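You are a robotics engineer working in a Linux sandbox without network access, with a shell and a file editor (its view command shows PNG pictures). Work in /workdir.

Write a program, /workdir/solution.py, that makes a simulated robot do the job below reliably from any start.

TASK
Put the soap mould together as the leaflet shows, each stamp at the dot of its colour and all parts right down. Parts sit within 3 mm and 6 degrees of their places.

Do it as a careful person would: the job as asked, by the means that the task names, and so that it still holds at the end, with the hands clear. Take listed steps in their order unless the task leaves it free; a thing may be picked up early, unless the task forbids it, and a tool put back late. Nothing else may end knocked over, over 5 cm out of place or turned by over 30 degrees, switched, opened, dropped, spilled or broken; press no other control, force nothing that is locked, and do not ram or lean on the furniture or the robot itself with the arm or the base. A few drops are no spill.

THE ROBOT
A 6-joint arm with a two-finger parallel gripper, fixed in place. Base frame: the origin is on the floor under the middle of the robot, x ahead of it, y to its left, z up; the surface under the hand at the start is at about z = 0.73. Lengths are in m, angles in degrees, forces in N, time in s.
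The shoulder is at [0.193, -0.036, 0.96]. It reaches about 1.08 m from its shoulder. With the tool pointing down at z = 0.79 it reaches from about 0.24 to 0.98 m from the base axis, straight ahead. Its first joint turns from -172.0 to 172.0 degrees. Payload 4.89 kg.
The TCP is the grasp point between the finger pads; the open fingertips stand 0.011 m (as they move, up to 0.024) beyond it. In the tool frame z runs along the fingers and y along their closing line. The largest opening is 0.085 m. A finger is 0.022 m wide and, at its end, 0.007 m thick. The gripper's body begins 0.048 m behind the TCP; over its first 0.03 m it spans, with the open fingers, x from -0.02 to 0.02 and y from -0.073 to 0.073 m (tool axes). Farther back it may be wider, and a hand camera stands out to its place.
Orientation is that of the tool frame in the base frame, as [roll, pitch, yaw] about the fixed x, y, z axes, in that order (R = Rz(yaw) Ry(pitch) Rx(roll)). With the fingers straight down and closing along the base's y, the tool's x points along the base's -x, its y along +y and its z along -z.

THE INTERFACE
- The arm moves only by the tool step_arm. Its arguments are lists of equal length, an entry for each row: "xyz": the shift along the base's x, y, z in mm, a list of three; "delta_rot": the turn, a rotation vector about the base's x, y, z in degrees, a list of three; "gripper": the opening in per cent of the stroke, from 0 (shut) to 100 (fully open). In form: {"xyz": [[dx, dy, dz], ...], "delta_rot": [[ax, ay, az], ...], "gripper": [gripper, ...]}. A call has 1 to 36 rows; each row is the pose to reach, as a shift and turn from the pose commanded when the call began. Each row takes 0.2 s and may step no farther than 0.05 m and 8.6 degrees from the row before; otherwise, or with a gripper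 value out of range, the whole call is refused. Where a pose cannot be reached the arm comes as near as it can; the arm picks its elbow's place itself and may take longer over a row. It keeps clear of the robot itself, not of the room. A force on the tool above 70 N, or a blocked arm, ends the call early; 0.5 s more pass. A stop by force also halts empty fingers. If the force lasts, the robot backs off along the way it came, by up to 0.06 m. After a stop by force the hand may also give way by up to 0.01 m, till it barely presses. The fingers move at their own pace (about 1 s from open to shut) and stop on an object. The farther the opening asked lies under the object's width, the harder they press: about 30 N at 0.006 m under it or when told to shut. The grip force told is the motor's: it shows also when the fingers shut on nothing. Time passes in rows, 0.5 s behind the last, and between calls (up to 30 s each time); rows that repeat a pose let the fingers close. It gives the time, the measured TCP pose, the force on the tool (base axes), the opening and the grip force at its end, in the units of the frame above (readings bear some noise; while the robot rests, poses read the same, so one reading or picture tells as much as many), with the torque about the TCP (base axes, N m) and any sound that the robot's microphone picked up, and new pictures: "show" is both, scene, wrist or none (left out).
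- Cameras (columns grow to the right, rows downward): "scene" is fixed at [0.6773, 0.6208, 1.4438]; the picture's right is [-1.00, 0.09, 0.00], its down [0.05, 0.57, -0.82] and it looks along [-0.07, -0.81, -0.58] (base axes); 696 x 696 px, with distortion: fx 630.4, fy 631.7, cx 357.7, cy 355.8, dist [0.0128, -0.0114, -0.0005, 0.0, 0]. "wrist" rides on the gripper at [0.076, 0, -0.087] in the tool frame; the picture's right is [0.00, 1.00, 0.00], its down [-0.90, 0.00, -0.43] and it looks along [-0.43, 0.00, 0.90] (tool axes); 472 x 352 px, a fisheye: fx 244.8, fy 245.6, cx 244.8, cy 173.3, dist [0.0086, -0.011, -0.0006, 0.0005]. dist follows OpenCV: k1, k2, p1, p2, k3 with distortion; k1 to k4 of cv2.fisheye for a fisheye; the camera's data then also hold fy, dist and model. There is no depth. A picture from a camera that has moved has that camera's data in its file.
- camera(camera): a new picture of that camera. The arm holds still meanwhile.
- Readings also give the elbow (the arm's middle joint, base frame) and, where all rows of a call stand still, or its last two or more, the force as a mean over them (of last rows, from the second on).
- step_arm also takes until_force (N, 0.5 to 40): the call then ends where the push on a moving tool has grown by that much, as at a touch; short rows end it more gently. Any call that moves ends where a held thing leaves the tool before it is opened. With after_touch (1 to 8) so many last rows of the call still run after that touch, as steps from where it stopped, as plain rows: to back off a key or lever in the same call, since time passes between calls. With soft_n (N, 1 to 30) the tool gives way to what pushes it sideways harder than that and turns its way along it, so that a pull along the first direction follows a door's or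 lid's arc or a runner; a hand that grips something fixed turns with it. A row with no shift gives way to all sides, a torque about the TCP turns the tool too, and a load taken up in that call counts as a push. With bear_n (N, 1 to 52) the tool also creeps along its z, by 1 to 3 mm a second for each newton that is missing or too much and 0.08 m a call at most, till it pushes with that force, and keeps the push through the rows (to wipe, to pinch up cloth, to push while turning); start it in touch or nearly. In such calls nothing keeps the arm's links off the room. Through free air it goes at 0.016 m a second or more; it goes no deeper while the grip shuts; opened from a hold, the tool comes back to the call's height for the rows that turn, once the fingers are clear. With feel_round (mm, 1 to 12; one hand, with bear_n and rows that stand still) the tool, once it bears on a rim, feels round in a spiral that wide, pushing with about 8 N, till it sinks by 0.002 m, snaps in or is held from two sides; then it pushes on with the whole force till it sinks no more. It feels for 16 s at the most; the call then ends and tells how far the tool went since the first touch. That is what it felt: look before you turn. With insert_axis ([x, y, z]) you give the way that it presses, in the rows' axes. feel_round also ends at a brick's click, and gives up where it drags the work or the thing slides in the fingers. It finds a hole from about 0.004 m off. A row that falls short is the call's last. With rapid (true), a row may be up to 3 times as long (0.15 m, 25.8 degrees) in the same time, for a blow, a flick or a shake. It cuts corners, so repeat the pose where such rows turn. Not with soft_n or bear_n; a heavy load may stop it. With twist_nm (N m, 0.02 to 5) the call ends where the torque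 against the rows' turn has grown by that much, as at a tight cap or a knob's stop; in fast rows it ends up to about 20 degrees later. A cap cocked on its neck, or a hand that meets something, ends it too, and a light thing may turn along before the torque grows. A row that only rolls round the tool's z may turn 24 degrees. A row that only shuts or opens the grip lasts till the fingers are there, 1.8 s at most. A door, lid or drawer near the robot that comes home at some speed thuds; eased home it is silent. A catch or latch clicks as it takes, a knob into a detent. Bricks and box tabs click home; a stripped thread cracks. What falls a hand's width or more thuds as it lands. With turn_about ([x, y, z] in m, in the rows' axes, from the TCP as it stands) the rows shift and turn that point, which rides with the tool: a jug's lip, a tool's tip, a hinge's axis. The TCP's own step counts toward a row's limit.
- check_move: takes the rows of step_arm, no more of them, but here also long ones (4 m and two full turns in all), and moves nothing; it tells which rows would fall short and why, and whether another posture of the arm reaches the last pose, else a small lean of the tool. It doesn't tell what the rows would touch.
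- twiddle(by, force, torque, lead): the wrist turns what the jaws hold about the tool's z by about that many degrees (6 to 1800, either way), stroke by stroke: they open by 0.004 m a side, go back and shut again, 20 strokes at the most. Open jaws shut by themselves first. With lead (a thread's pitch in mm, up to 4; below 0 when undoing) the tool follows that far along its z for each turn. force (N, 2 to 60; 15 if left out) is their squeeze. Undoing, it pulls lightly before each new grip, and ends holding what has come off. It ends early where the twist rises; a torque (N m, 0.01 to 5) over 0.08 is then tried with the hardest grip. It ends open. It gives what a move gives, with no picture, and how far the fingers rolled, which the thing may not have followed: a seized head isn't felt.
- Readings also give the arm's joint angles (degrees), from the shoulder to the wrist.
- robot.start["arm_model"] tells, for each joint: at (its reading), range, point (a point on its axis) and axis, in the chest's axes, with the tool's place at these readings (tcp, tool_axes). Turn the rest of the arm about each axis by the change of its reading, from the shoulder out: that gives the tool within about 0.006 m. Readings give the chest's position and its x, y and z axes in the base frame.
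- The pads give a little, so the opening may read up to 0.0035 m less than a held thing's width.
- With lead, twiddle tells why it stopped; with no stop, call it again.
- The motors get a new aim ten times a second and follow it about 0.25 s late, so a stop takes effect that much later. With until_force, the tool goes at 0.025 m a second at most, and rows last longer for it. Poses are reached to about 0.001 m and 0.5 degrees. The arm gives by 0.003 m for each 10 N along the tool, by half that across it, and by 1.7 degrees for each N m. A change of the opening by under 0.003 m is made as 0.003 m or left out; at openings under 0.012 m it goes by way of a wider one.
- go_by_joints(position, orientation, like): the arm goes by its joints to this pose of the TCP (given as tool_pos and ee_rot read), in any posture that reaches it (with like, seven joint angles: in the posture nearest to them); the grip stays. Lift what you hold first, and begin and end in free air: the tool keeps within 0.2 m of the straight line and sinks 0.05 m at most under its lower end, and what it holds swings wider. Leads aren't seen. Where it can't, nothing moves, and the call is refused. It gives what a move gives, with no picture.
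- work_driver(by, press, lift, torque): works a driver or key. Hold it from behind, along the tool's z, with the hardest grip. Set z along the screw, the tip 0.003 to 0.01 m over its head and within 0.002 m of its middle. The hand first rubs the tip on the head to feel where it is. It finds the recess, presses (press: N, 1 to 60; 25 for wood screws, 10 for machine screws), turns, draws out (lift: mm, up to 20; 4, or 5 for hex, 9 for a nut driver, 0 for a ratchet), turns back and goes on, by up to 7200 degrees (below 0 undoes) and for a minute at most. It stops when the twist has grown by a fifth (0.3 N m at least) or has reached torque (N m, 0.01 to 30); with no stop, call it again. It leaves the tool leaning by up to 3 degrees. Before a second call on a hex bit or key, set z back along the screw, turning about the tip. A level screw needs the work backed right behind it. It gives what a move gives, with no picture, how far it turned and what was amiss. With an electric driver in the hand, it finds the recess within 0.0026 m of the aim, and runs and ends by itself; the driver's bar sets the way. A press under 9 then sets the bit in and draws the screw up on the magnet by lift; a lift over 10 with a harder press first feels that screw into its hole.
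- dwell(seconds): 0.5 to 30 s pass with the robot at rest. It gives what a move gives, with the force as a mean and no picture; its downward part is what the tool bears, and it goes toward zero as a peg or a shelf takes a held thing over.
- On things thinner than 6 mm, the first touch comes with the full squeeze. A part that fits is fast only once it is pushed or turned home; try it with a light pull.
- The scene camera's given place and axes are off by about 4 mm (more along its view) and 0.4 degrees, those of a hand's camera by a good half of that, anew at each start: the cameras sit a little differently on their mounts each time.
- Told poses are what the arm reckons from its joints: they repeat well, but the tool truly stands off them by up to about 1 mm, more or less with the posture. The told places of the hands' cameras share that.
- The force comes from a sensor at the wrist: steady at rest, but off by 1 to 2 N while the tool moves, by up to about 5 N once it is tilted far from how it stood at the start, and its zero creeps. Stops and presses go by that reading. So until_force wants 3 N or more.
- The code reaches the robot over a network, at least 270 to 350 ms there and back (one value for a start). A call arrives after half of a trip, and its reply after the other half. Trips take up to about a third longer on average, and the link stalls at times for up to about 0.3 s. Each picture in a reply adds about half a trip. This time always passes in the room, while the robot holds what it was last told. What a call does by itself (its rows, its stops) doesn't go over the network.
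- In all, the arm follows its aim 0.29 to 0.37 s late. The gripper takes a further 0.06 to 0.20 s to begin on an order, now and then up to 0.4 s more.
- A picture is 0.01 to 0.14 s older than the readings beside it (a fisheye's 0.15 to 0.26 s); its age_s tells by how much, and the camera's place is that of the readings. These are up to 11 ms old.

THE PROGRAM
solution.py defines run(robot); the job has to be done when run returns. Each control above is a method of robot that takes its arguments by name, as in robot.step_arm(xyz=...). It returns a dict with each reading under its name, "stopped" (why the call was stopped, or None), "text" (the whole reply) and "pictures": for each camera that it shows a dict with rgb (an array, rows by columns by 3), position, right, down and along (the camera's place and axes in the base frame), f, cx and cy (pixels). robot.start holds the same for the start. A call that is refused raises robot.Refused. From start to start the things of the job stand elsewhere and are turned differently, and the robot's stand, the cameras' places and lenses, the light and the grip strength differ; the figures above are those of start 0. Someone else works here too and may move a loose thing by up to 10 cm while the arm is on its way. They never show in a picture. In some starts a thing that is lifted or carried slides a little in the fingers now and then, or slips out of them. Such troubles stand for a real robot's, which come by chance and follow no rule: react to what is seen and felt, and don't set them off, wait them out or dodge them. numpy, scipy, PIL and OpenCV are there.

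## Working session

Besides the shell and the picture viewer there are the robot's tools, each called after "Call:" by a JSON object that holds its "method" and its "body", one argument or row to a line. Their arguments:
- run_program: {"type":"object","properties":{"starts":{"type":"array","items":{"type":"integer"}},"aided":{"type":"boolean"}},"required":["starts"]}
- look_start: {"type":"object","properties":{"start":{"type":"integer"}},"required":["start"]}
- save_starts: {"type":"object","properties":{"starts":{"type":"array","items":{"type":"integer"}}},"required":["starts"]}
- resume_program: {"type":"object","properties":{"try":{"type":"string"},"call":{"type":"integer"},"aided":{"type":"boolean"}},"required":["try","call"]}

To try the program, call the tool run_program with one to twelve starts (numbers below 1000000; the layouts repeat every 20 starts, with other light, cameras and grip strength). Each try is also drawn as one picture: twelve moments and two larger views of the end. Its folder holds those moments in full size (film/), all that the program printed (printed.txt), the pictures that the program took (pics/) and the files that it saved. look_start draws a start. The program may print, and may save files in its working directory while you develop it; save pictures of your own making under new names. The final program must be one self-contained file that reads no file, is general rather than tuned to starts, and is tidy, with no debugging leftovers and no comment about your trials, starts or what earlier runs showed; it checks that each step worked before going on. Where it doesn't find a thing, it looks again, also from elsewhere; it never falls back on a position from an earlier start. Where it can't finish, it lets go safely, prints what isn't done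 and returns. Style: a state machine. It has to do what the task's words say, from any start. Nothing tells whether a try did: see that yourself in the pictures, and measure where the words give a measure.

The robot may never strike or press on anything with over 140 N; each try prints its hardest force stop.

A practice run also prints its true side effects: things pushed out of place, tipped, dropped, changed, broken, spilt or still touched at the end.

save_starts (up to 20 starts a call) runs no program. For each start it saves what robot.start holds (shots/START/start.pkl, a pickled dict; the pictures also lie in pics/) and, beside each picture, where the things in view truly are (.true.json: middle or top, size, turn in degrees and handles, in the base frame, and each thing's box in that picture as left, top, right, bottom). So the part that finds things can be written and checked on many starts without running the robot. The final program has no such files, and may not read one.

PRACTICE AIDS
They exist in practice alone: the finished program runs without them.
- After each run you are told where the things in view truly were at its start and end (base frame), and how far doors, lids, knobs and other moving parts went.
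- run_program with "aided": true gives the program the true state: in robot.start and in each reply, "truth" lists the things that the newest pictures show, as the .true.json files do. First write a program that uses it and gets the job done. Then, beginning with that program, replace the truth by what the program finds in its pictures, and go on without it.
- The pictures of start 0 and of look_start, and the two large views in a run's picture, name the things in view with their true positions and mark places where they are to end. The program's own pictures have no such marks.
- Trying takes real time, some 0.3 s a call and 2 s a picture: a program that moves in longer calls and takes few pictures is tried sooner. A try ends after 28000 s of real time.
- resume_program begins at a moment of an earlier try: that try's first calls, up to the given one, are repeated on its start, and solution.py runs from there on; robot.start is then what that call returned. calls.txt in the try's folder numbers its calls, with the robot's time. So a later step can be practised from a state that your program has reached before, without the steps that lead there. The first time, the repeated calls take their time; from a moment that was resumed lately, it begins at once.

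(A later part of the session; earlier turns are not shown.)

View /workdir/dev/m0.png

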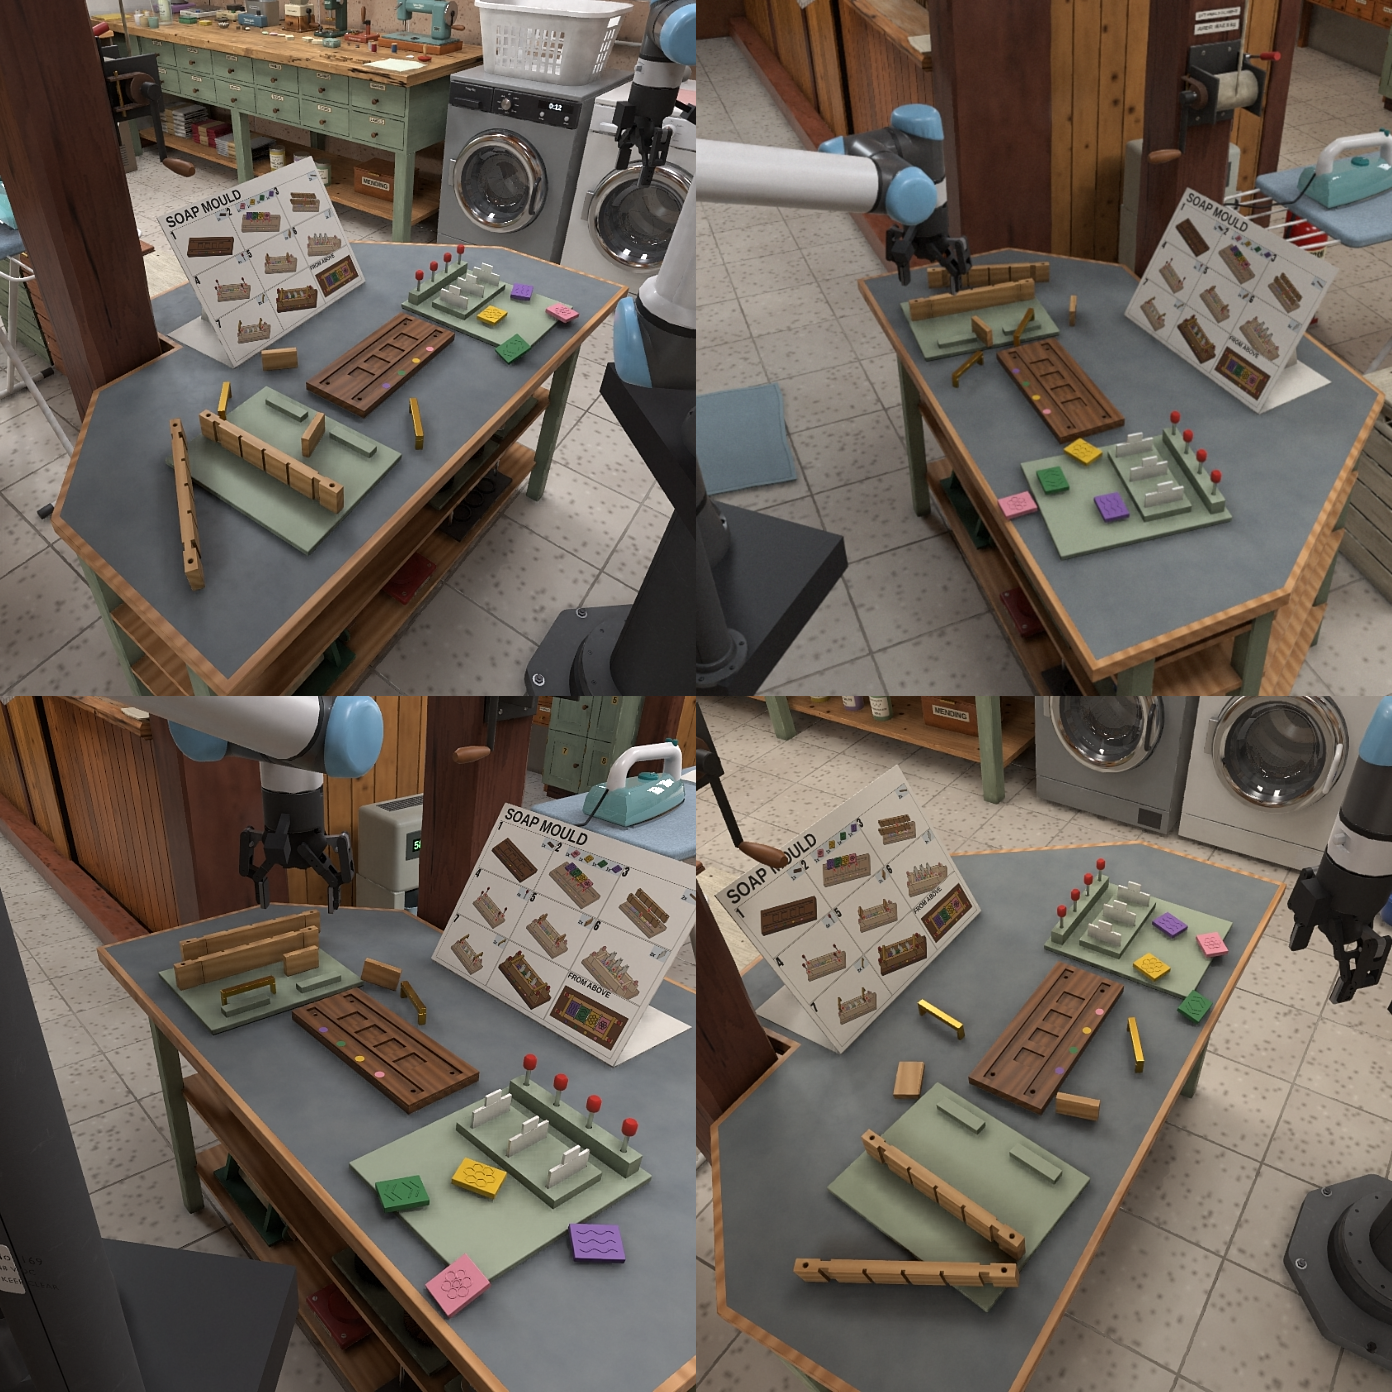

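View /workdir/dev/m1.png

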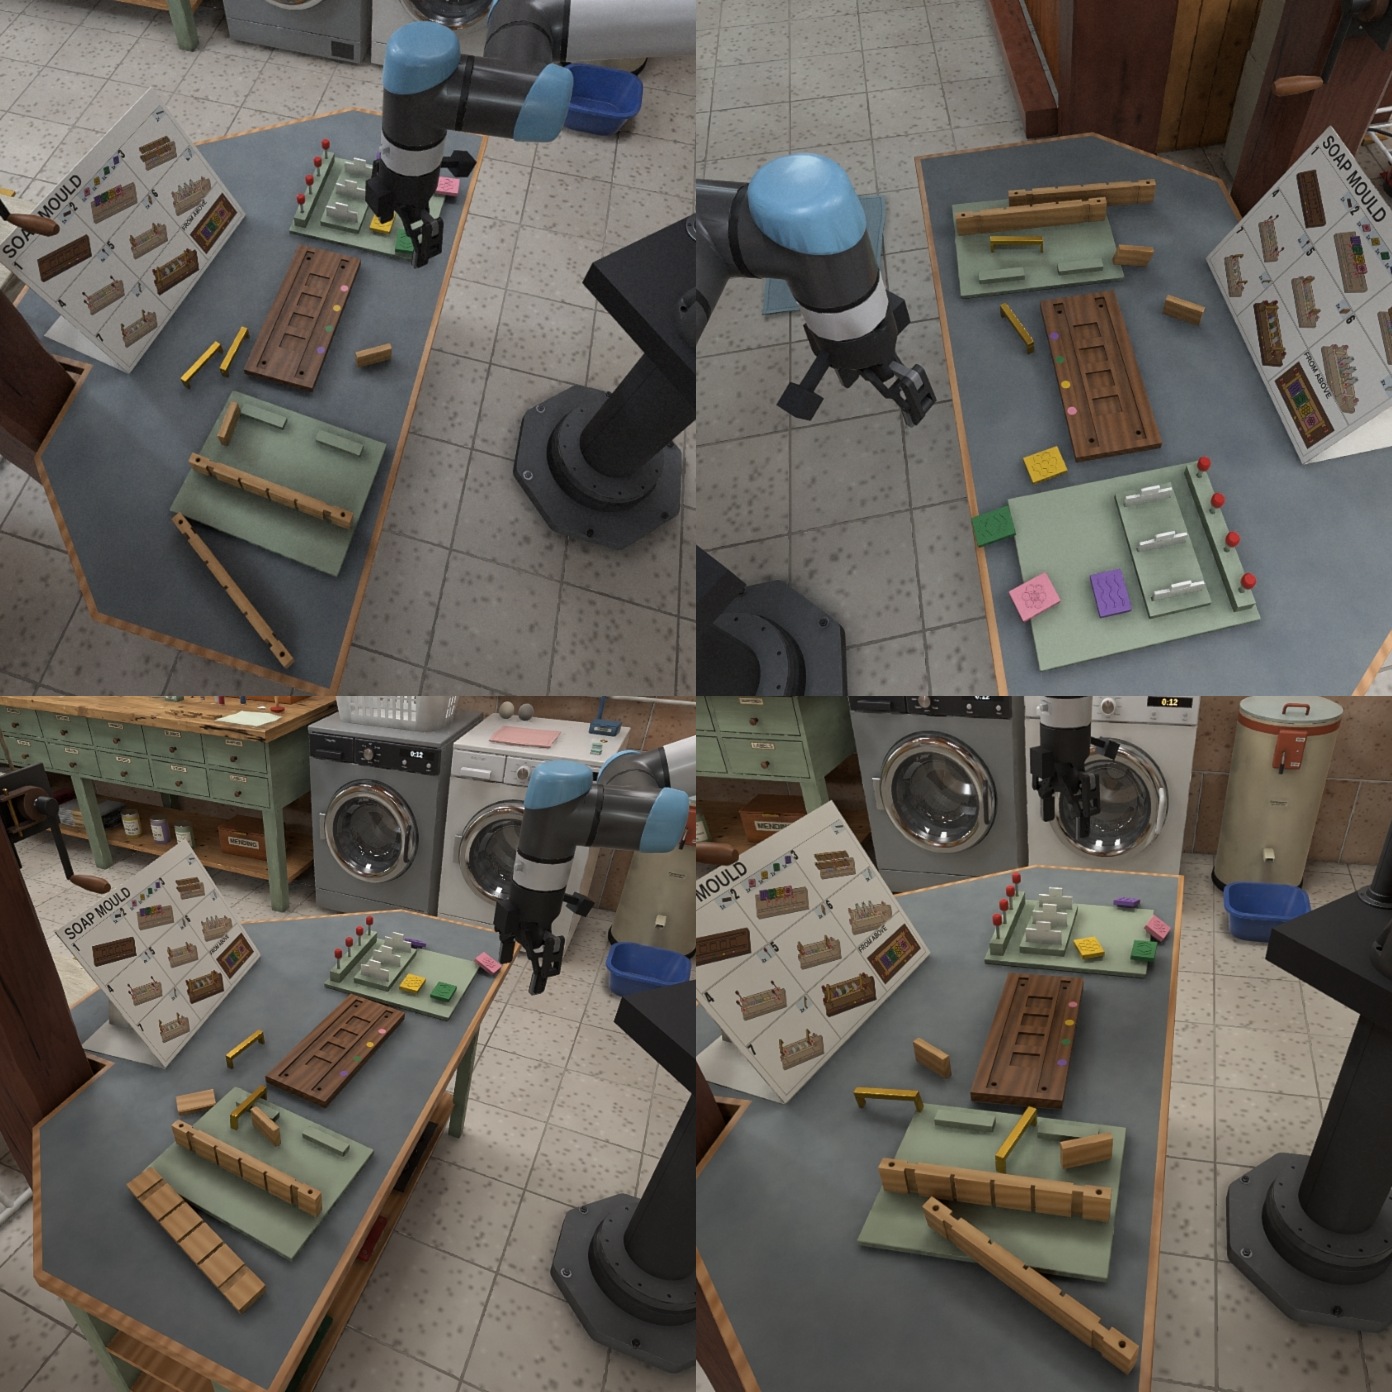

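View /workdir/dev/m2.png

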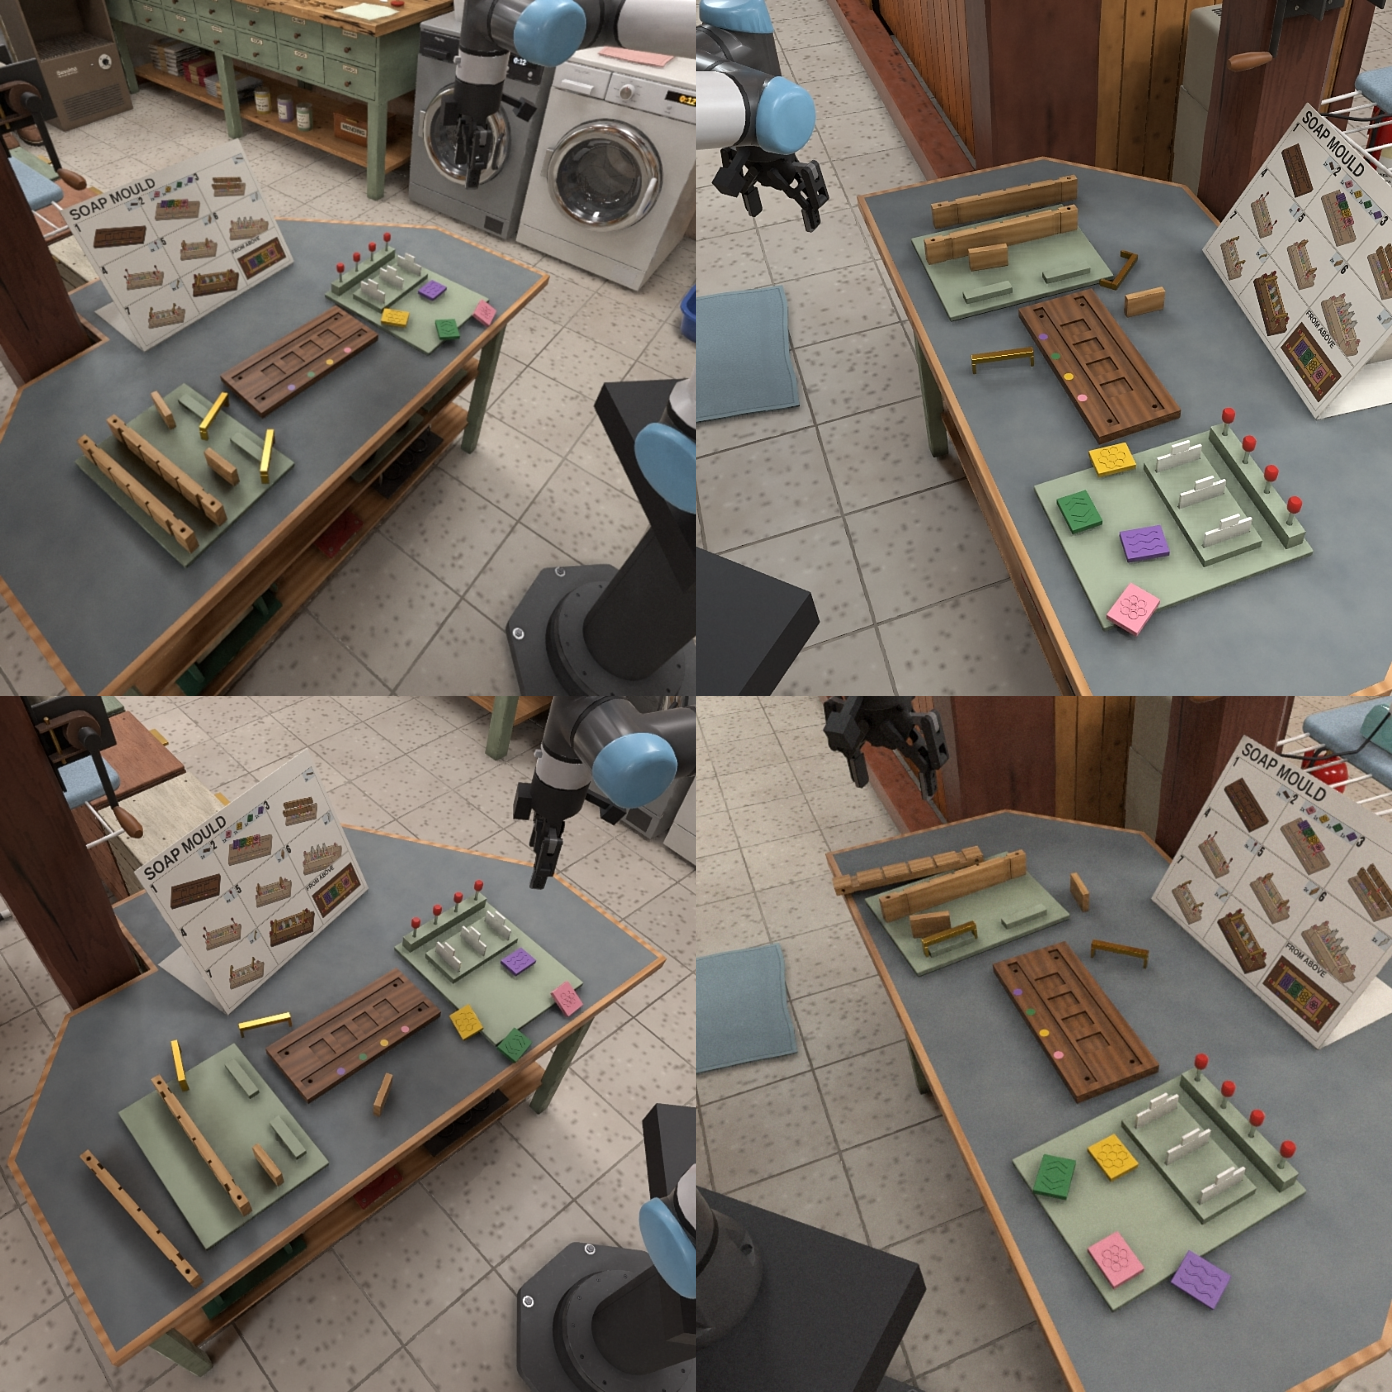

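View /workdir/dev/m3.png

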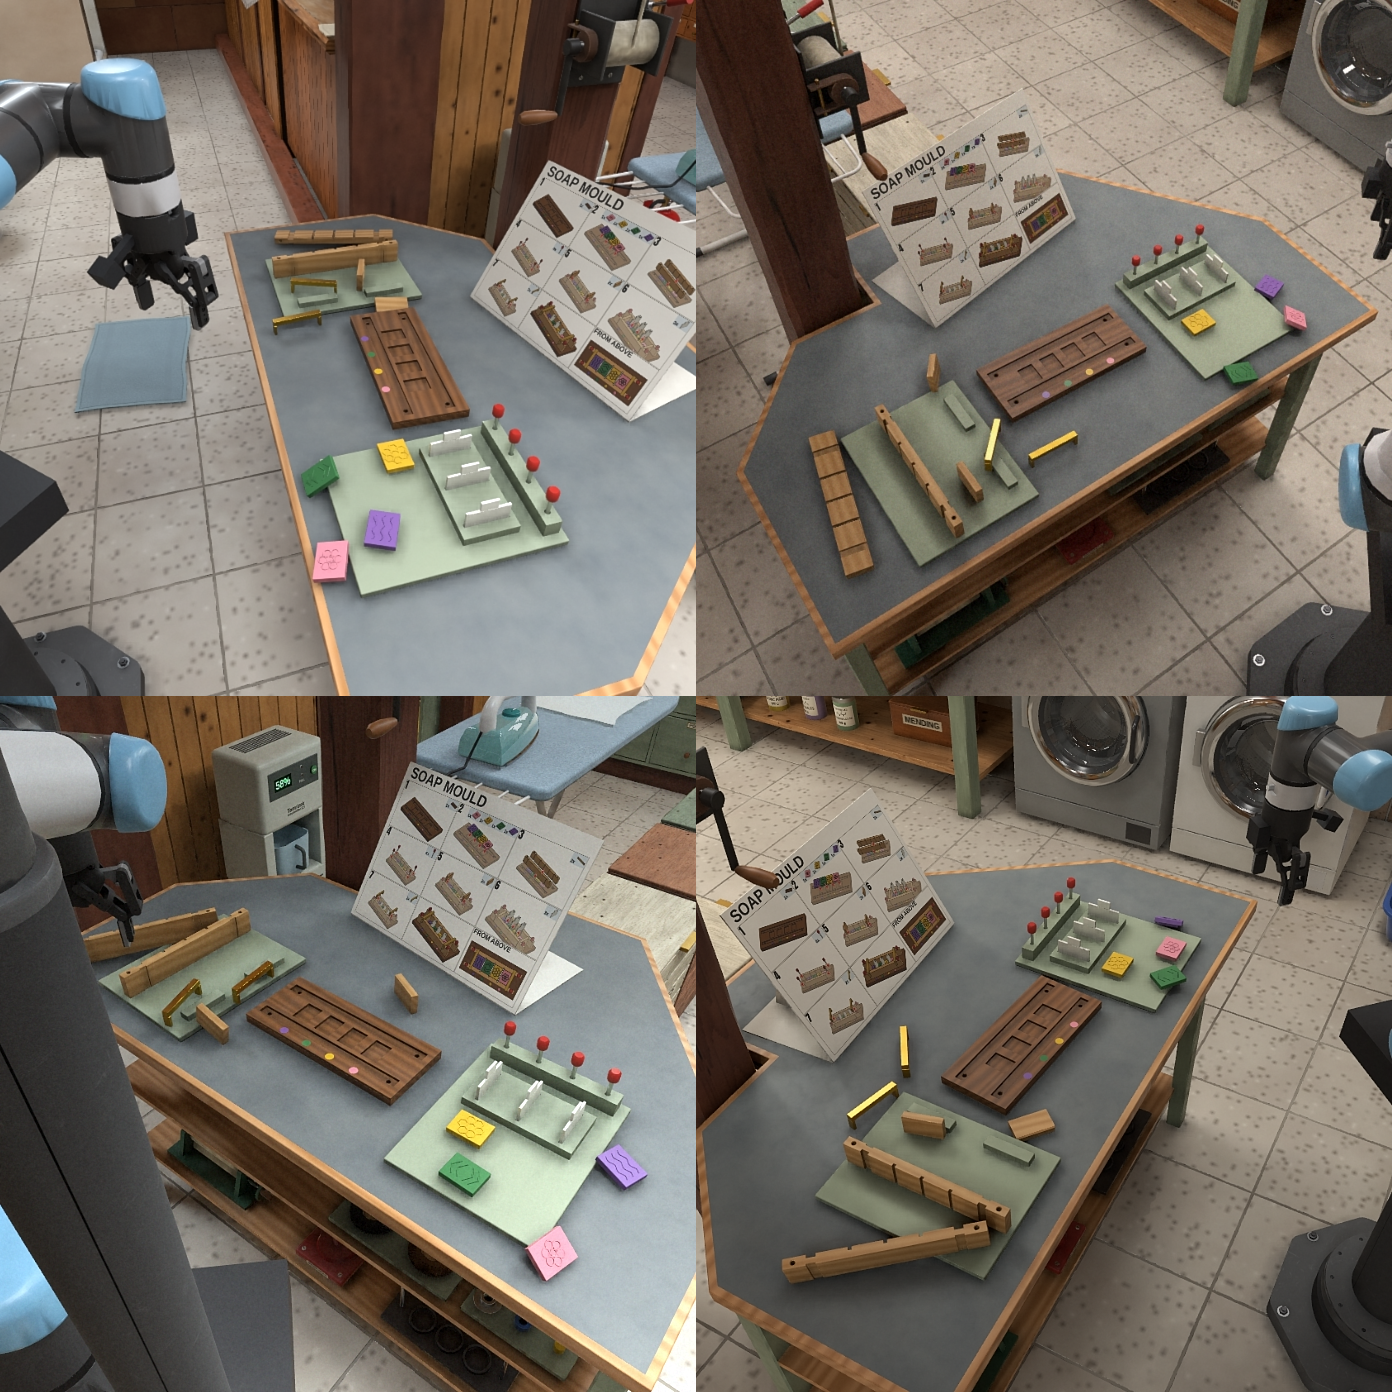

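View /workdir/dev/m4.png

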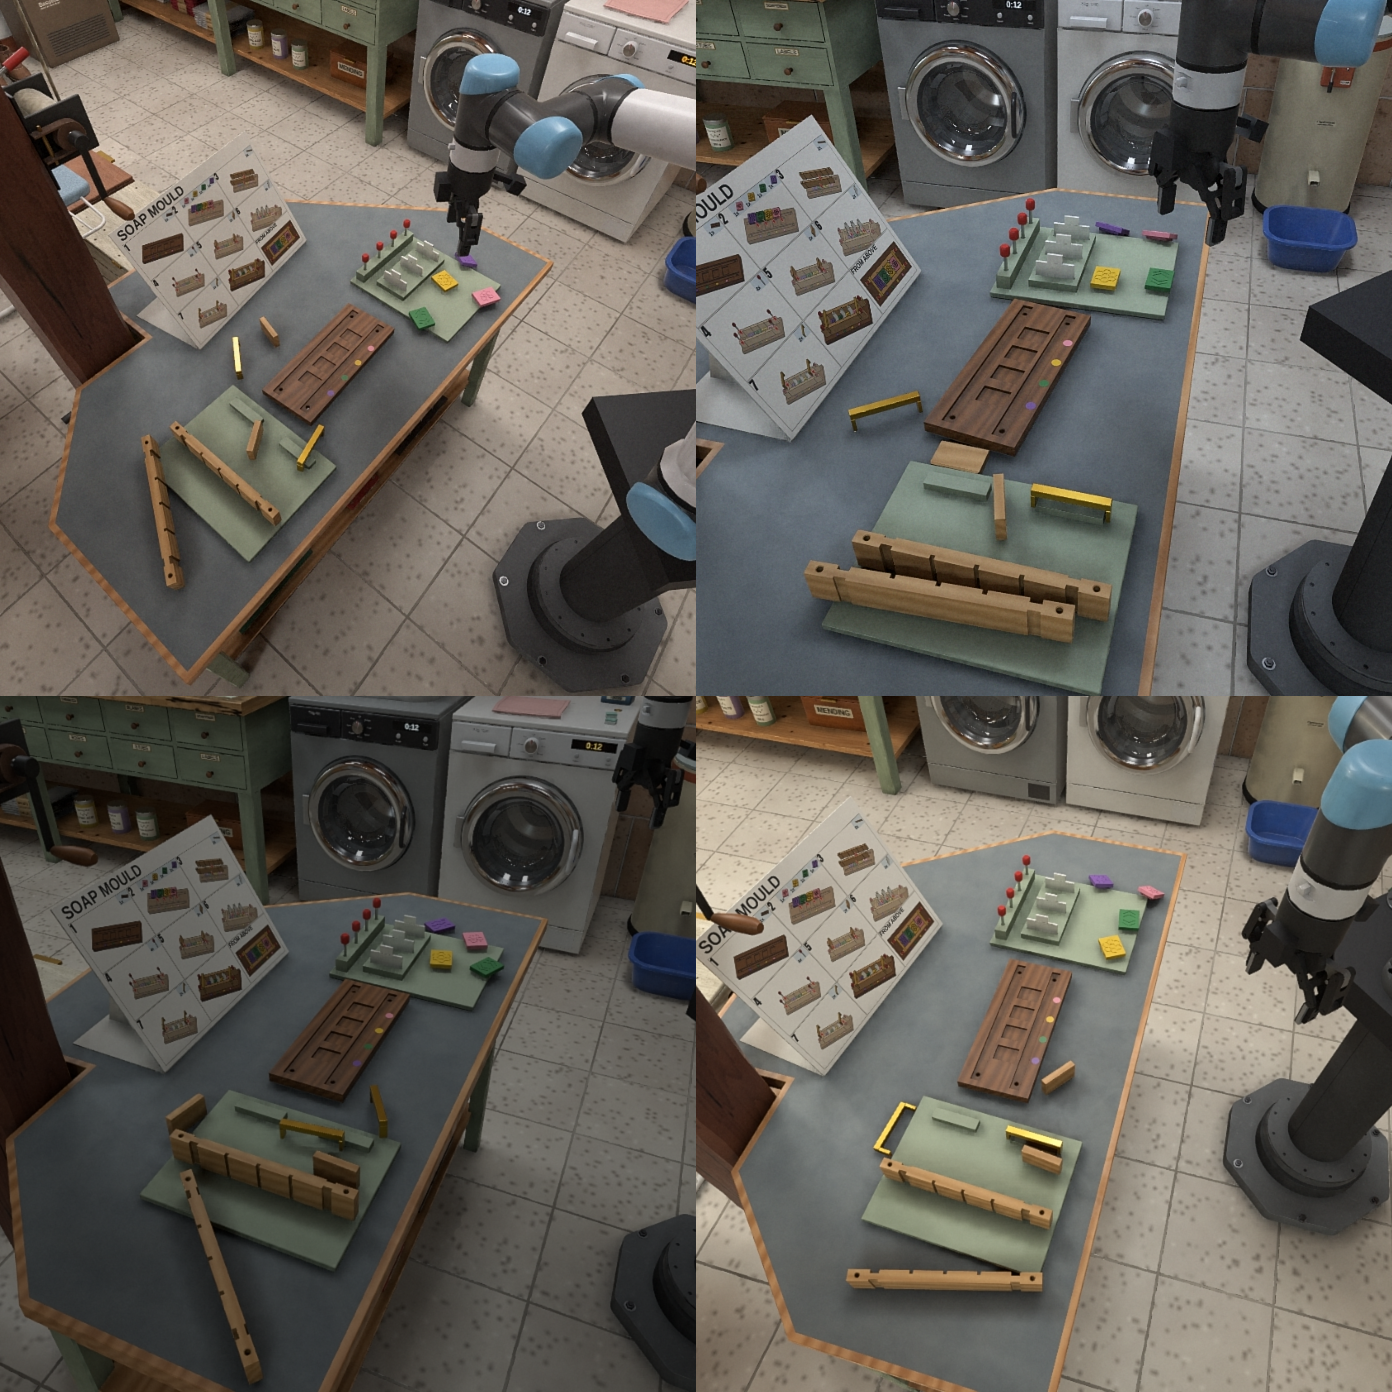

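```bash
cd /workdir && python3 -c "
import json,pickle,math
for s in range(20):
    d=pickle.load(open(f'shots/{s}/start.pkl','rb'))
    T=json.load(open(f'shots/{s}/pics/000_scene.true.json'))['things']
    o=[]
    for t in T:
        n=t['name']
        c=t['centre']
        if 'bed' in n: o.append('bed(%.2f,%.2f,%d)'%(c[0],c[1],t['yaw']))
        elif 'long' in n: o.append('L(%.2f,%.2f r%.2f y%d t%d)'%(c[0],c[1],math.hypot(c[0]-.06,c[1]),t['yaw'],t['tilt']))
        elif 'short' in n: o.append('S(r%.2f t%d)'%(math.hypot(c[0]-.06,c[1]),t['tilt']))
        elif 'yoke' in n: o.append('Y(r%.2f t%d)'%(math.hypot(c[0]-.06,c[1]),t['tilt']))
        elif 'stamp' in n: o.append('t%d'%t['tilt'])
    print(s,len(T),' '.join(o))
"
```

```text
0 16 bed(0.54,-0.33,-133) t0 t27 t0 t0 L(0.86,-0.01 r0.80 y102 t5) S(r0.63 t0) Y(r0.47 t0) L(0.75,-0.07 r0.69 y-41 t0) S(r0.75 t0) Y(r0.79 t8)
1 16 bed(0.70,-0.36,-135) t0 t0 t0 t0 L(1.05,-0.07 r0.99 y117 t0) S(r0.76 t0) Y(r0.84 t8) L(0.92,-0.09 r0.86 y-50 t0) S(r0.96 t0) Y(r0.66 t0)
2 16 bed(0.64,-0.22,-134) t13 t0 t0 t23 L(0.92,0.06 r0.86 y-49 t0) S(r0.80 t12) Y(r0.67 t0) L(0.84,0.04 r0.78 y-46 t0) S(r0.79 t0) Y(r0.75 t0)
3 16 bed(0.74,-0.33,-135) t0 t14 t0 t0 L(1.03,0.03 r0.97 y-20 t7) S(r0.70 t0) Y(r0.61 t0) L(0.97,-0.07 r0.91 y-53 t0) S(r0.96 t90) Y(r0.94 t0)
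4 16 bed(0.68,-0.41,-135) t19 t0 t0 t0 L(0.99,-0.01 r0.93 y-76 t0) S(r0.61 t0) Y(r0.92 t0) L(0.88,-0.12 r0.83 y-49 t0) S(r0.87 t0) Y(r0.86 t0)
5 16 bed(0.70,-0.43,-137) t0 t9 t0 t0 L(1.01,-0.22 r0.98 y-51 t0) S(r0.95 t15) Y(r0.70 t0) L(0.92,-0.17 r0.87 y-49 t0) S(r0.96 t0) Y(r0.81 t0)
6 16 bed(0.72,-0.32,-140) t27 t0 t0 t21 L(1.05,0.01 r0.99 y116 t97) S(r0.98 t90) Y(r0.89 t8) L(0.96,-0.07 r0.90 y-51 t0) S(r0.86 t0) Y(r0.91 t0)
7 16 bed(0.63,-0.27,-133) t21 t0 t0 t29 L(0.88,0.09 r0.83 y108 t7) S(r0.66 t0) Y(r0.72 t0) L(0.84,-0.03 r0.79 y-45 t0) S(r0.79 t0) Y(r0.86 t8)
8 16 bed(0.70,-0.37,-140) t0 t0 t0 t29 L(0.96,-0.07 r0.90 y-43 t0) S(r0.77 t0) Y(r0.71 t8) L(0.92,-0.11 r0.87 y-43 t0) S(r0.91 t0) Y(r0.82 t8)
9 16 bed(0.70,-0.36,-133) t0 t0 t0 t0 L(1.02,-0.06 r0.97 y-46 t0) S(r0.80 t0) Y(r0.63 t0) L(0.92,-0.10 r0.86 y-45 t0) S(r0.88 t0) Y(r0.93 t90)
10 16 bed(0.67,-0.33,-135) t0 t12 t27 t30 L(0.94,0.06 r0.89 y143 t0) S(r0.58 t0) Y(r0.83 t0) L(0.88,-0.07 r0.82 y-45 t0) S(r0.71 t0) Y(r0.92 t8)
11 16 bed(0.62,-0.23,-134) t19 t0 t0 t0 L(0.87,0.17 r0.83 y129 t98) S(r0.67 t0) Y(r0.65 t0) L(0.84,0.06 r0.78 y-39 t0) S(r0.86 t0) Y(r0.76 t0)
12 16 bed(0.68,-0.49,-137) t0 t33 t0 t13 L(1.01,-0.14 r0.96 y117 t95) S(r0.86 t0) Y(r0.76 t0) L(0.90,-0.21 r0.87 y-45 t0) S(r0.86 t104) Y(r0.67 t0)
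13 16 bed(0.71,-0.30,-137) t8 t9 t0 t25 L(1.03,0.05 r0.97 y122 t90) S(r0.76 t0) Y(r0.75 t8) L(0.91,-0.02 r0.85 y-45 t0) S(r0.91 t15) Y(r0.65 t0)
14 16 bed(0.58,-0.31,-136) t8 t0 t0 t33 L(0.88,0.02 r0.82 y-78 t7) S(r0.57 t13) Y(r0.62 t0) L(0.82,-0.06 r0.76 y-48 t0) S(r0.75 t0) Y(r0.68 t0)
15 16 bed(0.69,-0.36,-140) t33 t0 t0 t0 L(0.99,-0.01 r0.93 y173 t6) S(r0.70 t90) Y(r0.95 t0) L(0.92,-0.10 r0.86 y-45 t0) S(r0.86 t0) Y(r0.92 t0)
16 16 bed(0.67,-0.39,-132) t23 t0 t0 t0 L(0.99,-0.08 r0.93 y105 t6) S(r0.79 t0) Y(r0.68 t8) L(0.88,-0.14 r0.83 y-45 t0) S(r0.88 t0) Y(r0.91 t0)
17 16 bed(0.57,-0.38,-143) t31 t0 t0 t31 L(0.82,-0.08 r0.77 y137 t0) S(r0.67 t0) Y(r0.59 t0) L(0.78,-0.09 r0.72 y-46 t0) S(r0.71 t90) Y(r0.80 t0)
18 16 bed(0.76,-0.38,-135) t0 t0 t0 t0 L(1.07,0.01 r1.01 y-87 t4) S(r0.83 t0) Y(r0.85 t0) L(0.99,-0.10 r0.93 y-45 t0) S(r1.03 t0) Y(r0.75 t8)
19 16 bed(0.74,-0.33,-135) t21 t0 t0 t31 L(1.04,0.04 r0.98 y150 t0) S(r0.77 t0) Y(r0.77 t0) L(0.96,-0.07 r0.90 y-47 t0) S(r0.69 t0) Y(r0.98 t90)
```

Call:
{"method": "look_start", "body": {
  "start": 2
}}

```text
clock: 0.0
tool_pos: [0.6034, -0.1173, 0.9819]
ee_rot: [-180.0, 0.0, 180.0]
ft_force: [0.0, 0.0, 0.0]
moment: [0.0, 0.0, 0.0]
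opening: 0.0853
gripper_force: 0.1
joint angles: [-26.1, 10.7, 0.0, 102.4, 113.1, 90.0, -26.1]
elbow: [0.134, -0.0279, 1.3779]
chest position: [0.0001, -0.0, 0.9601]
chest axes: [[1.0, 0.0004, 0.0], [-0.0004, 1.0, 0.0], [0.0, 0.0, 1.0]]
pictures: runs/002_start2/pics/000_scene.png, runs/002_start2/pics/000_wrist.png
```

```bash
cd /workdir && python3 -c "
import cv2,numpy as np
im=cv2.imread('shots/2/pics/000_scene.png')
c=im[90:380,420:696]
cv2.imwrite('dev/a.png',cv2.resize(c,None,fx=4,fy=4,interpolation=cv2.INTER_CUBIC))
"; cat shots/0/pics/000_wrist.true.json | head -c 1500
```

```text
{"time_s": 0.0, "things": [{"name": "soap mould bed", "centre": [0.536, -0.333, 0.741], "size": [0.3, 0.13, 0.022], "yaw": -133.0, "tilt": 0, "foot_top_z": [0.73, 0.752], "box": [231, 247, 348, 324]}, {"name": "purple soap stamp", "centre": [0.205, -0.549, 0.749], "size": [0.042, 0.054, 0.014], "yaw": -25.0, "tilt": 0, "foot_top_z": [0.742, 0.756], "box": [174, 168, 210, 199]}, {"name": "green soap stamp", "centre": [0.285, -0.34, 0.747], "size": [0.042, 0.054, 0.014], "yaw": -65.0, "tilt": 27, "foot_top_z": [0.726, 0.768], "box": [290, 206, 314, 231]}, {"name": "yellow soap stamp", "centre": [0.296, -0.458, 0.749], "size": [0.042, 0.054, 0.014], "yaw": -45.0, "tilt": 0, "foot_top_z": [0.742, 0.756], "box": [225, 209, 260, 239]}, {"name": "pink soap stamp", "centre": [0.147, -0.457, 0.749], "size": [0.042, 0.054, 0.014], "yaw": -150.0, "tilt": 0, "foot_top_z": [0.742, 0.756], "box": [223, 135, 263, 172]}, {"name": "long mould wall", "centre": [0.86, -0.007, 0.761], "size": [0.276, 0.016, 0.045], "yaw": 102.0, "tilt": 5, "foot_top_z": [0.73, 0.792], "box": [381, 317, 400, 335]}, {"name": "short mould wall", "centre": [0.676, -0.116, 0.762], "size": [0.012, 0.065, 0.04], "yaw": -25.0,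 "tilt": 0, "foot_top_z": [0.742, 0.782]}, {"name": "brass yoke", "centre": [0.506, -0.147, 0.746], "size": [0.012, 0.094, 0.032], "yaw": 177.0, "tilt": 0, "foot_top_z": [0.73, 0.762]}, {"name": "long mould wall", "centre": [0.746, -0.066, 0.764], "size": [0.276, 0.016, 0.045], "yaw": -41.0, "tilt"
```

View /workdir/dev/a.png

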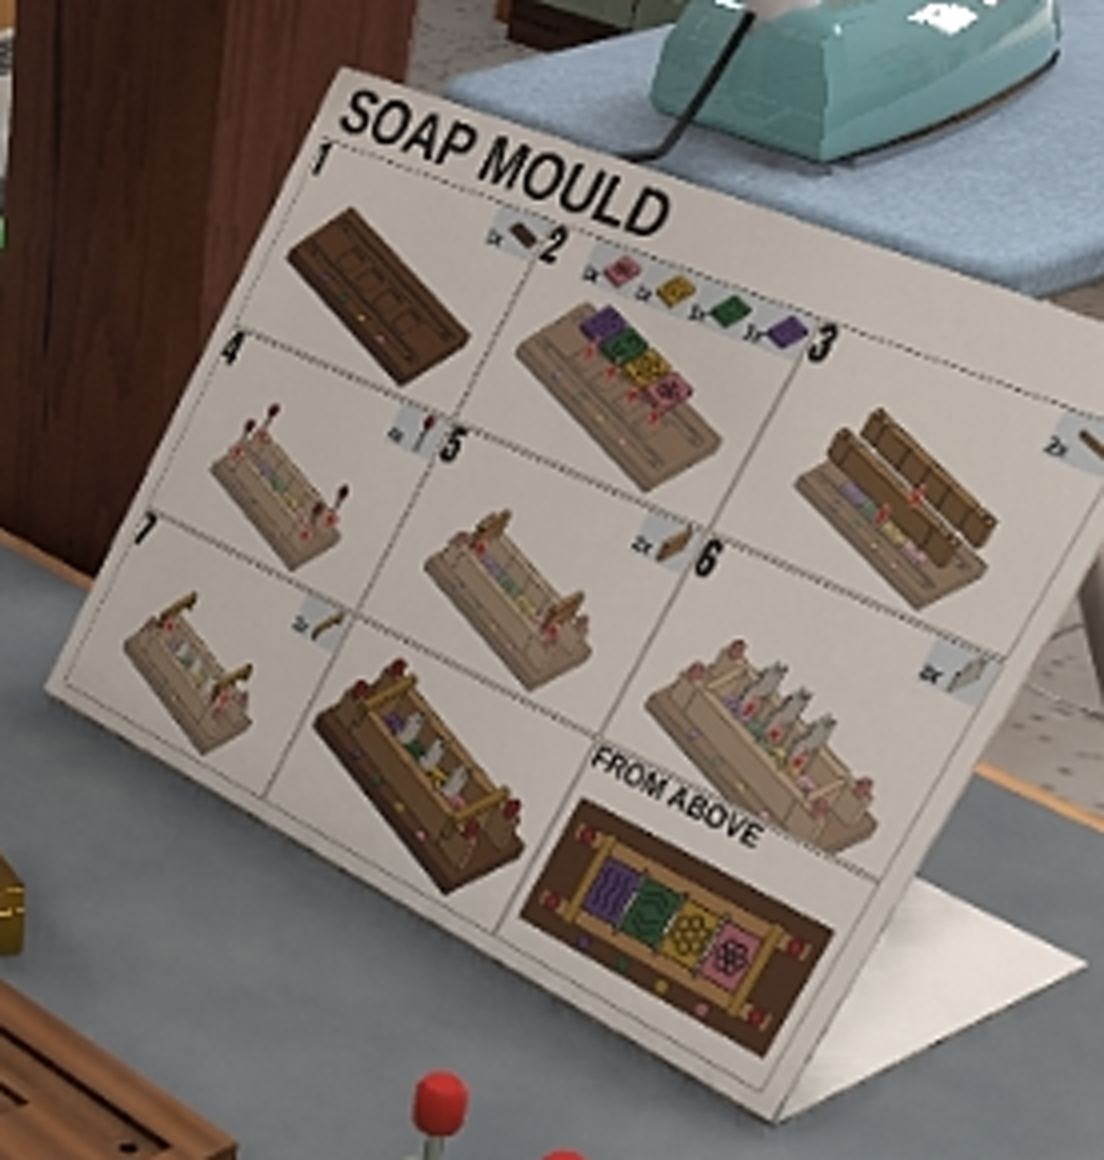

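View /workdir/runs/002_start2/pics/000_scene.png

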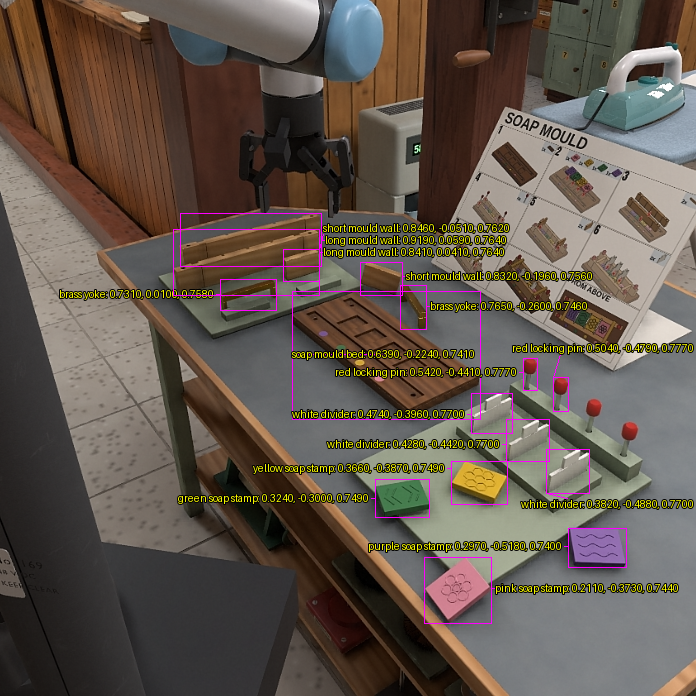

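```bash
cd /workdir && python3 -c "
from PIL import Image
im=Image.new('RGB',(472*4,352*5))
for k in range(20):
    im.paste(Image.open(f'shots/{k}/pics/000_wrist.png'),((k%4)*472,(k//4)*352))
im.save(f'dev/a.png')
"; python3 -c "
import pickle
for s in range(20):
    d=pickle.load(open(f'/workdir/shots/{s}/start.pkl','rb'))
    w=d['pictures']['wrist']
    print(s,d['tool_pos'],d['ee_rot'],w['f'],w['fy'],w['cx'],w['cy'],w['dist'],w['position']-d['tool_pos'],w['along'], d['arm_model']['point'][0], d['arm_model']['range'])
"
```

```text
0 [0.0755, -0.4532, 1.0478] [-180.0, 0.1, 179.9] 244.8 245.6 244.8 173.3 [ 0.0086 -0.011  -0.0006  0.0005] [-0.0762 -0.0005  0.0868] [ 0.4312 -0.0015 -0.9023] [0.06, 0.0, 0.0] [[-170.0, 170.0], [-95.0, 112.0], [0.0, 0.0], [2.0, 164.0], [-66.0, 273.0], [-170.0, 170.0], [-175.0, 175.0]]
1 [0.554, -0.1841, 1.015] [-180.0, 0.0, -179.9] 244.8 245.6 244.8 173.3 [ 0.0086 -0.011  -0.0006  0.0005] [-0.0759 -0.0009  0.0871] [ 0.4293  0.0012 -0.9032] [0.06, 0.0, 0.0] [[-170.0, 170.0], [-95.0, 112.0], [0.0, 0.0], [2.0, 164.0], [-66.0, 273.0], [-170.0, 170.0], [-175.0, 175.0]]
2 [0.6034, -0.1173, 0.9819] [-180.0, 0.0, 180.0] 244.8 245.6 244.8 173.3 [ 0.0086 -0.011  -0.0006  0.0005] [-0.0761 -0.0007  0.0869] [ 4.303e-01 -5.000e-04 -9.027e-01] [0.06, 0.0, 0.0] [[-170.0, 170.0], [-95.0, 112.0], [0.0, 0.0], [2.0, 164.0], [-66.0, 273.0], [-170.0, 170.0], [-175.0, 175.0]]
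3 [0.4886, -0.0653, 1.0557] [-179.9, 0.0, -179.9] 244.8 245.6 244.8 173.3 [ 0.0086 -0.011  -0.0006  0.0005] [-0.0759 -0.0011  0.0868] [ 4.306e-01 -1.000e-04 -9.026e-01] [0.06, 0.0, 0.0] [[-170.0, 170.0], [-95.0, 112.0], [0.0, 0.0], [2.0, 164.0], [-66.0, 273.0], [-170.0, 170.0], [-175.0, 175.0]]
4 [0.5727, -0.2601, 1.0549] [-179.9, 0.0, -179.9] 244.8 245.6 244.8 173.3 [ 0.0086 -0.011  -0.0006  0.0005] [-0.0759 -0.0009  0.0869] [ 0.4297 -0.0021 -0.903 ] [0.06, 0.0, 0.0] [[-170.0, 170.0], [-95.0, 112.0], [0.0, 0.0], [2.0, 164.0], [-66.0, 273.0], [-170.0, 170.0], [-175.0, 175.0]]
5 [0.3804, -0.3345, 1.0184] [-180.0, -0.1, -179.9] 244.8 245.6 244.8 173.3 [ 0.0086 -0.011  -0.0006  0.0005] [-0.0757 -0.0007  0.0868] [ 4.303e-01  6.000e-04 -9.027e-01] [0.06, 0.0, 0.0] [[-170.0, 170.0], [-95.0, 112.0], [0.0, 0.0], [2.0, 164.0], [-66.0, 273.0], [-170.0, 170.0], [-175.0, 175.0]]
6 [0.4881, -0.1168, 0.9882] [-180.0, 0.0, -179.9] 244.8 245.6 244.8 173.3 [ 0.0086 -0.011  -0.0006  0.0005] [-0.0758 -0.0009  0.0868] [ 4.323e-01 -6.000e-04 -9.017e-01] [0.06, 0.0, 0.0] [[-170.0, 170.0], [-95.0, 112.0], [0.0, 0.0], [2.0, 164.0], [-66.0, 273.0], [-170.0, 170.0], [-175.0, 175.0]]
7 [0.4508, -0.4362, 0.9821] [-180.0, 0.0, -179.9] 244.8 245.6 244.8 173.3 [ 0.0086 -0.011  -0.0006  0.0005] [-0.0759 -0.0007  0.0868] [ 4.310e-01 -2.000e-04 -9.024e-01] [0.06, 0.0, 0.0] [[-170.0, 170.0], [-95.0, 112.0], [0.0, 0.0], [2.0, 164.0], [-66.0, 273.0], [-170.0, 170.0], [-175.0, 175.0]]
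8 [0.3953, -0.4711, 1.0772] [179.9, 0.0, -179.9] 244.8 245.6 244.8 173.3 [ 0.0086 -0.011  -0.0006  0.0005] [-0.0756 -0.0013  0.0871] [ 0.43    0.0027 -0.9028] [0.06, 0.0, 0.0] [[-170.0, 170.0], [-95.0, 112.0], [0.0, 0.0], [2.0, 164.0], [-66.0, 273.0], [-170.0, 170.0], [-175.0, 175.0]]
9 [0.5582, 0.0513, 0.9909] [180.0, 0.0, 180.0] 244.8 245.6 244.8 173.3 [ 0.0086 -0.011  -0.0006  0.0005] [-0.0758 -0.0009  0.087 ] [ 0.43   -0.0013 -0.9029] [0.06, 0.0, 0.0] [[-170.0, 170.0], [-95.0, 112.0], [0.0, 0.0], [2.0, 164.0], [-66.0, 273.0], [-170.0, 170.0], [-175.0, 175.0]]
10 [0.4034, -0.4713, 1.0435] [180.0, 0.0, 180.0] 244.8 245.6 244.8 173.3 [ 0.0086 -0.011  -0.0006  0.0005] [-0.0756 -0.0008  0.0869] [ 0.4301 -0.0016 -0.9028] [0.06, 0.0, 0.0] [[-170.0, 170.0], [-95.0, 112.0], [0.0, 0.0], [2.0, 164.0], [-66.0, 273.0], [-170.0, 170.0], [-175.0, 175.0]]
11 [0.6099, 0.0001, 1.0807] [180.0, 0.0, -180.0] 244.8 245.6 244.8 173.3 [ 0.0086 -0.011  -0.0006  0.0005] [-0.0759 -0.0008  0.0865] [ 4.313e-01  3.000e-04 -9.023e-01] [0.06, 0.0, 0.0] [[-170.0, 170.0], [-95.0, 112.0], [0.0, 0.0], [2.0, 164.0], [-66.0, 273.0], [-170.0, 170.0], [-175.0, 175.0]]
12 [0.3513, -0.2949, 0.9889] [-180.0, 0.0, 179.9] 244.8 245.6 244.8 173.3 [ 0.0086 -0.011  -0.0006  0.0005] [-0.0757 -0.0005  0.087 ] [ 4.295e-01 -9.000e-04 -9.031e-01] [0.06, 0.0, 0.0] [[-170.0, 170.0], [-95.0, 112.0], [0.0, 0.0], [2.0, 164.0], [-66.0, 273.0], [-170.0, 170.0], [-175.0, 175.0]]
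13 [0.2099, -0.4368, 1.0333] [180.0, 0.0, -180.0] 244.8 245.6 244.8 173.3 [ 0.0086 -0.011  -0.0006  0.0005] [-0.076  -0.0007  0.087 ] [ 4.303e-01 -9.000e-04 -9.027e-01] [0.06, 0.0, 0.0] [[-170.0, 170.0], [-95.0, 112.0], [0.0, 0.0], [2.0, 164.0], [-66.0, 273.0], [-170.0, 170.0], [-175.0, 175.0]]
14 [0.5004, -0.001, 1.0094] [180.0, 0.0, -179.9] 244.8 245.6 244.8 173.3 [ 0.0086 -0.011  -0.0006  0.0005] [-0.0759 -0.0006  0.0866] [ 0.4294  0.0019 -0.9031] [0.06, 0.0, 0.0] [[-170.0, 170.0], [-95.0, 112.0], [0.0, 0.0], [2.0, 164.0], [-66.0, 273.0], [-170.0, 170.0], [-175.0, 175.0]]
15 [0.2698, -0.3596, 0.9825] [-180.0, 0.0, 180.0] 244.8 245.6 244.8 173.3 [ 0.0086 -0.011  -0.0006  0.0005] [-0.0761 -0.0006  0.0868] [ 4.304e-01 -9.000e-04 -9.026e-01] [0.06, 0.0, 0.0] [[-170.0, 170.0], [-95.0, 112.0], [0.0, 0.0], [2.0, 164.0], [-66.0, 273.0], [-170.0, 170.0], [-175.0, 175.0]]
16 [0.4252, -0.4358, 1.0405] [180.0, -0.1, -180.0] 244.8 245.6 244.8 173.3 [ 0.0086 -0.011  -0.0006  0.0005] [-0.0757 -0.0011  0.0869] [ 4.285e-01 -5.000e-04 -9.035e-01] [0.06, 0.0, 0.0] [[-170.0, 170.0], [-95.0, 112.0], [0.0, 0.0], [2.0, 164.0], [-66.0, 273.0], [-170.0, 170.0], [-175.0, 175.0]]
17 [0.3749, -0.2659, 0.9795] [-180.0, 0.0, 180.0] 244.8 245.6 244.8 173.3 [ 0.0086 -0.011  -0.0006  0.0005] [-0.0756 -0.0008  0.0869] [ 0.4311  0.0024 -0.9023] [0.06, 0.0, 0.0] [[-170.0, 170.0], [-95.0, 112.0], [0.0, 0.0], [2.0, 164.0], [-66.0, 273.0], [-170.0, 170.0], [-175.0, 175.0]]
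18 [0.1704, -0.4468, 1.0235] [180.0, 0.0, -180.0] 244.8 245.6 244.8 173.3 [ 0.0086 -0.011  -0.0006  0.0005] [-0.0757 -0.0009  0.0869] [ 0.43    0.001  -0.9029] [0.06, 0.0, 0.0] [[-170.0, 170.0], [-95.0, 112.0], [0.0, 0.0], [2.0, 164.0], [-66.0, 273.0], [-170.0, 170.0], [-175.0, 175.0]]
19 [0.5298, 0.0141, 1.0821] [179.9, 0.0, 180.0] 244.8 245.6 244.8 173.3 [ 0.0086 -0.011  -0.0006  0.0005] [-0.0757 -0.001   0.0869] [ 0.4306  0.0016 -0.9026] [0.06, 0.0, 0.0] [[-170.0, 170.0], [-95.0, 112.0], [0.0, 0.0], [2.0, 164.0], [-66.0, 273.0], [-170.0, 170.0], [-175.0, 175.0]]
```

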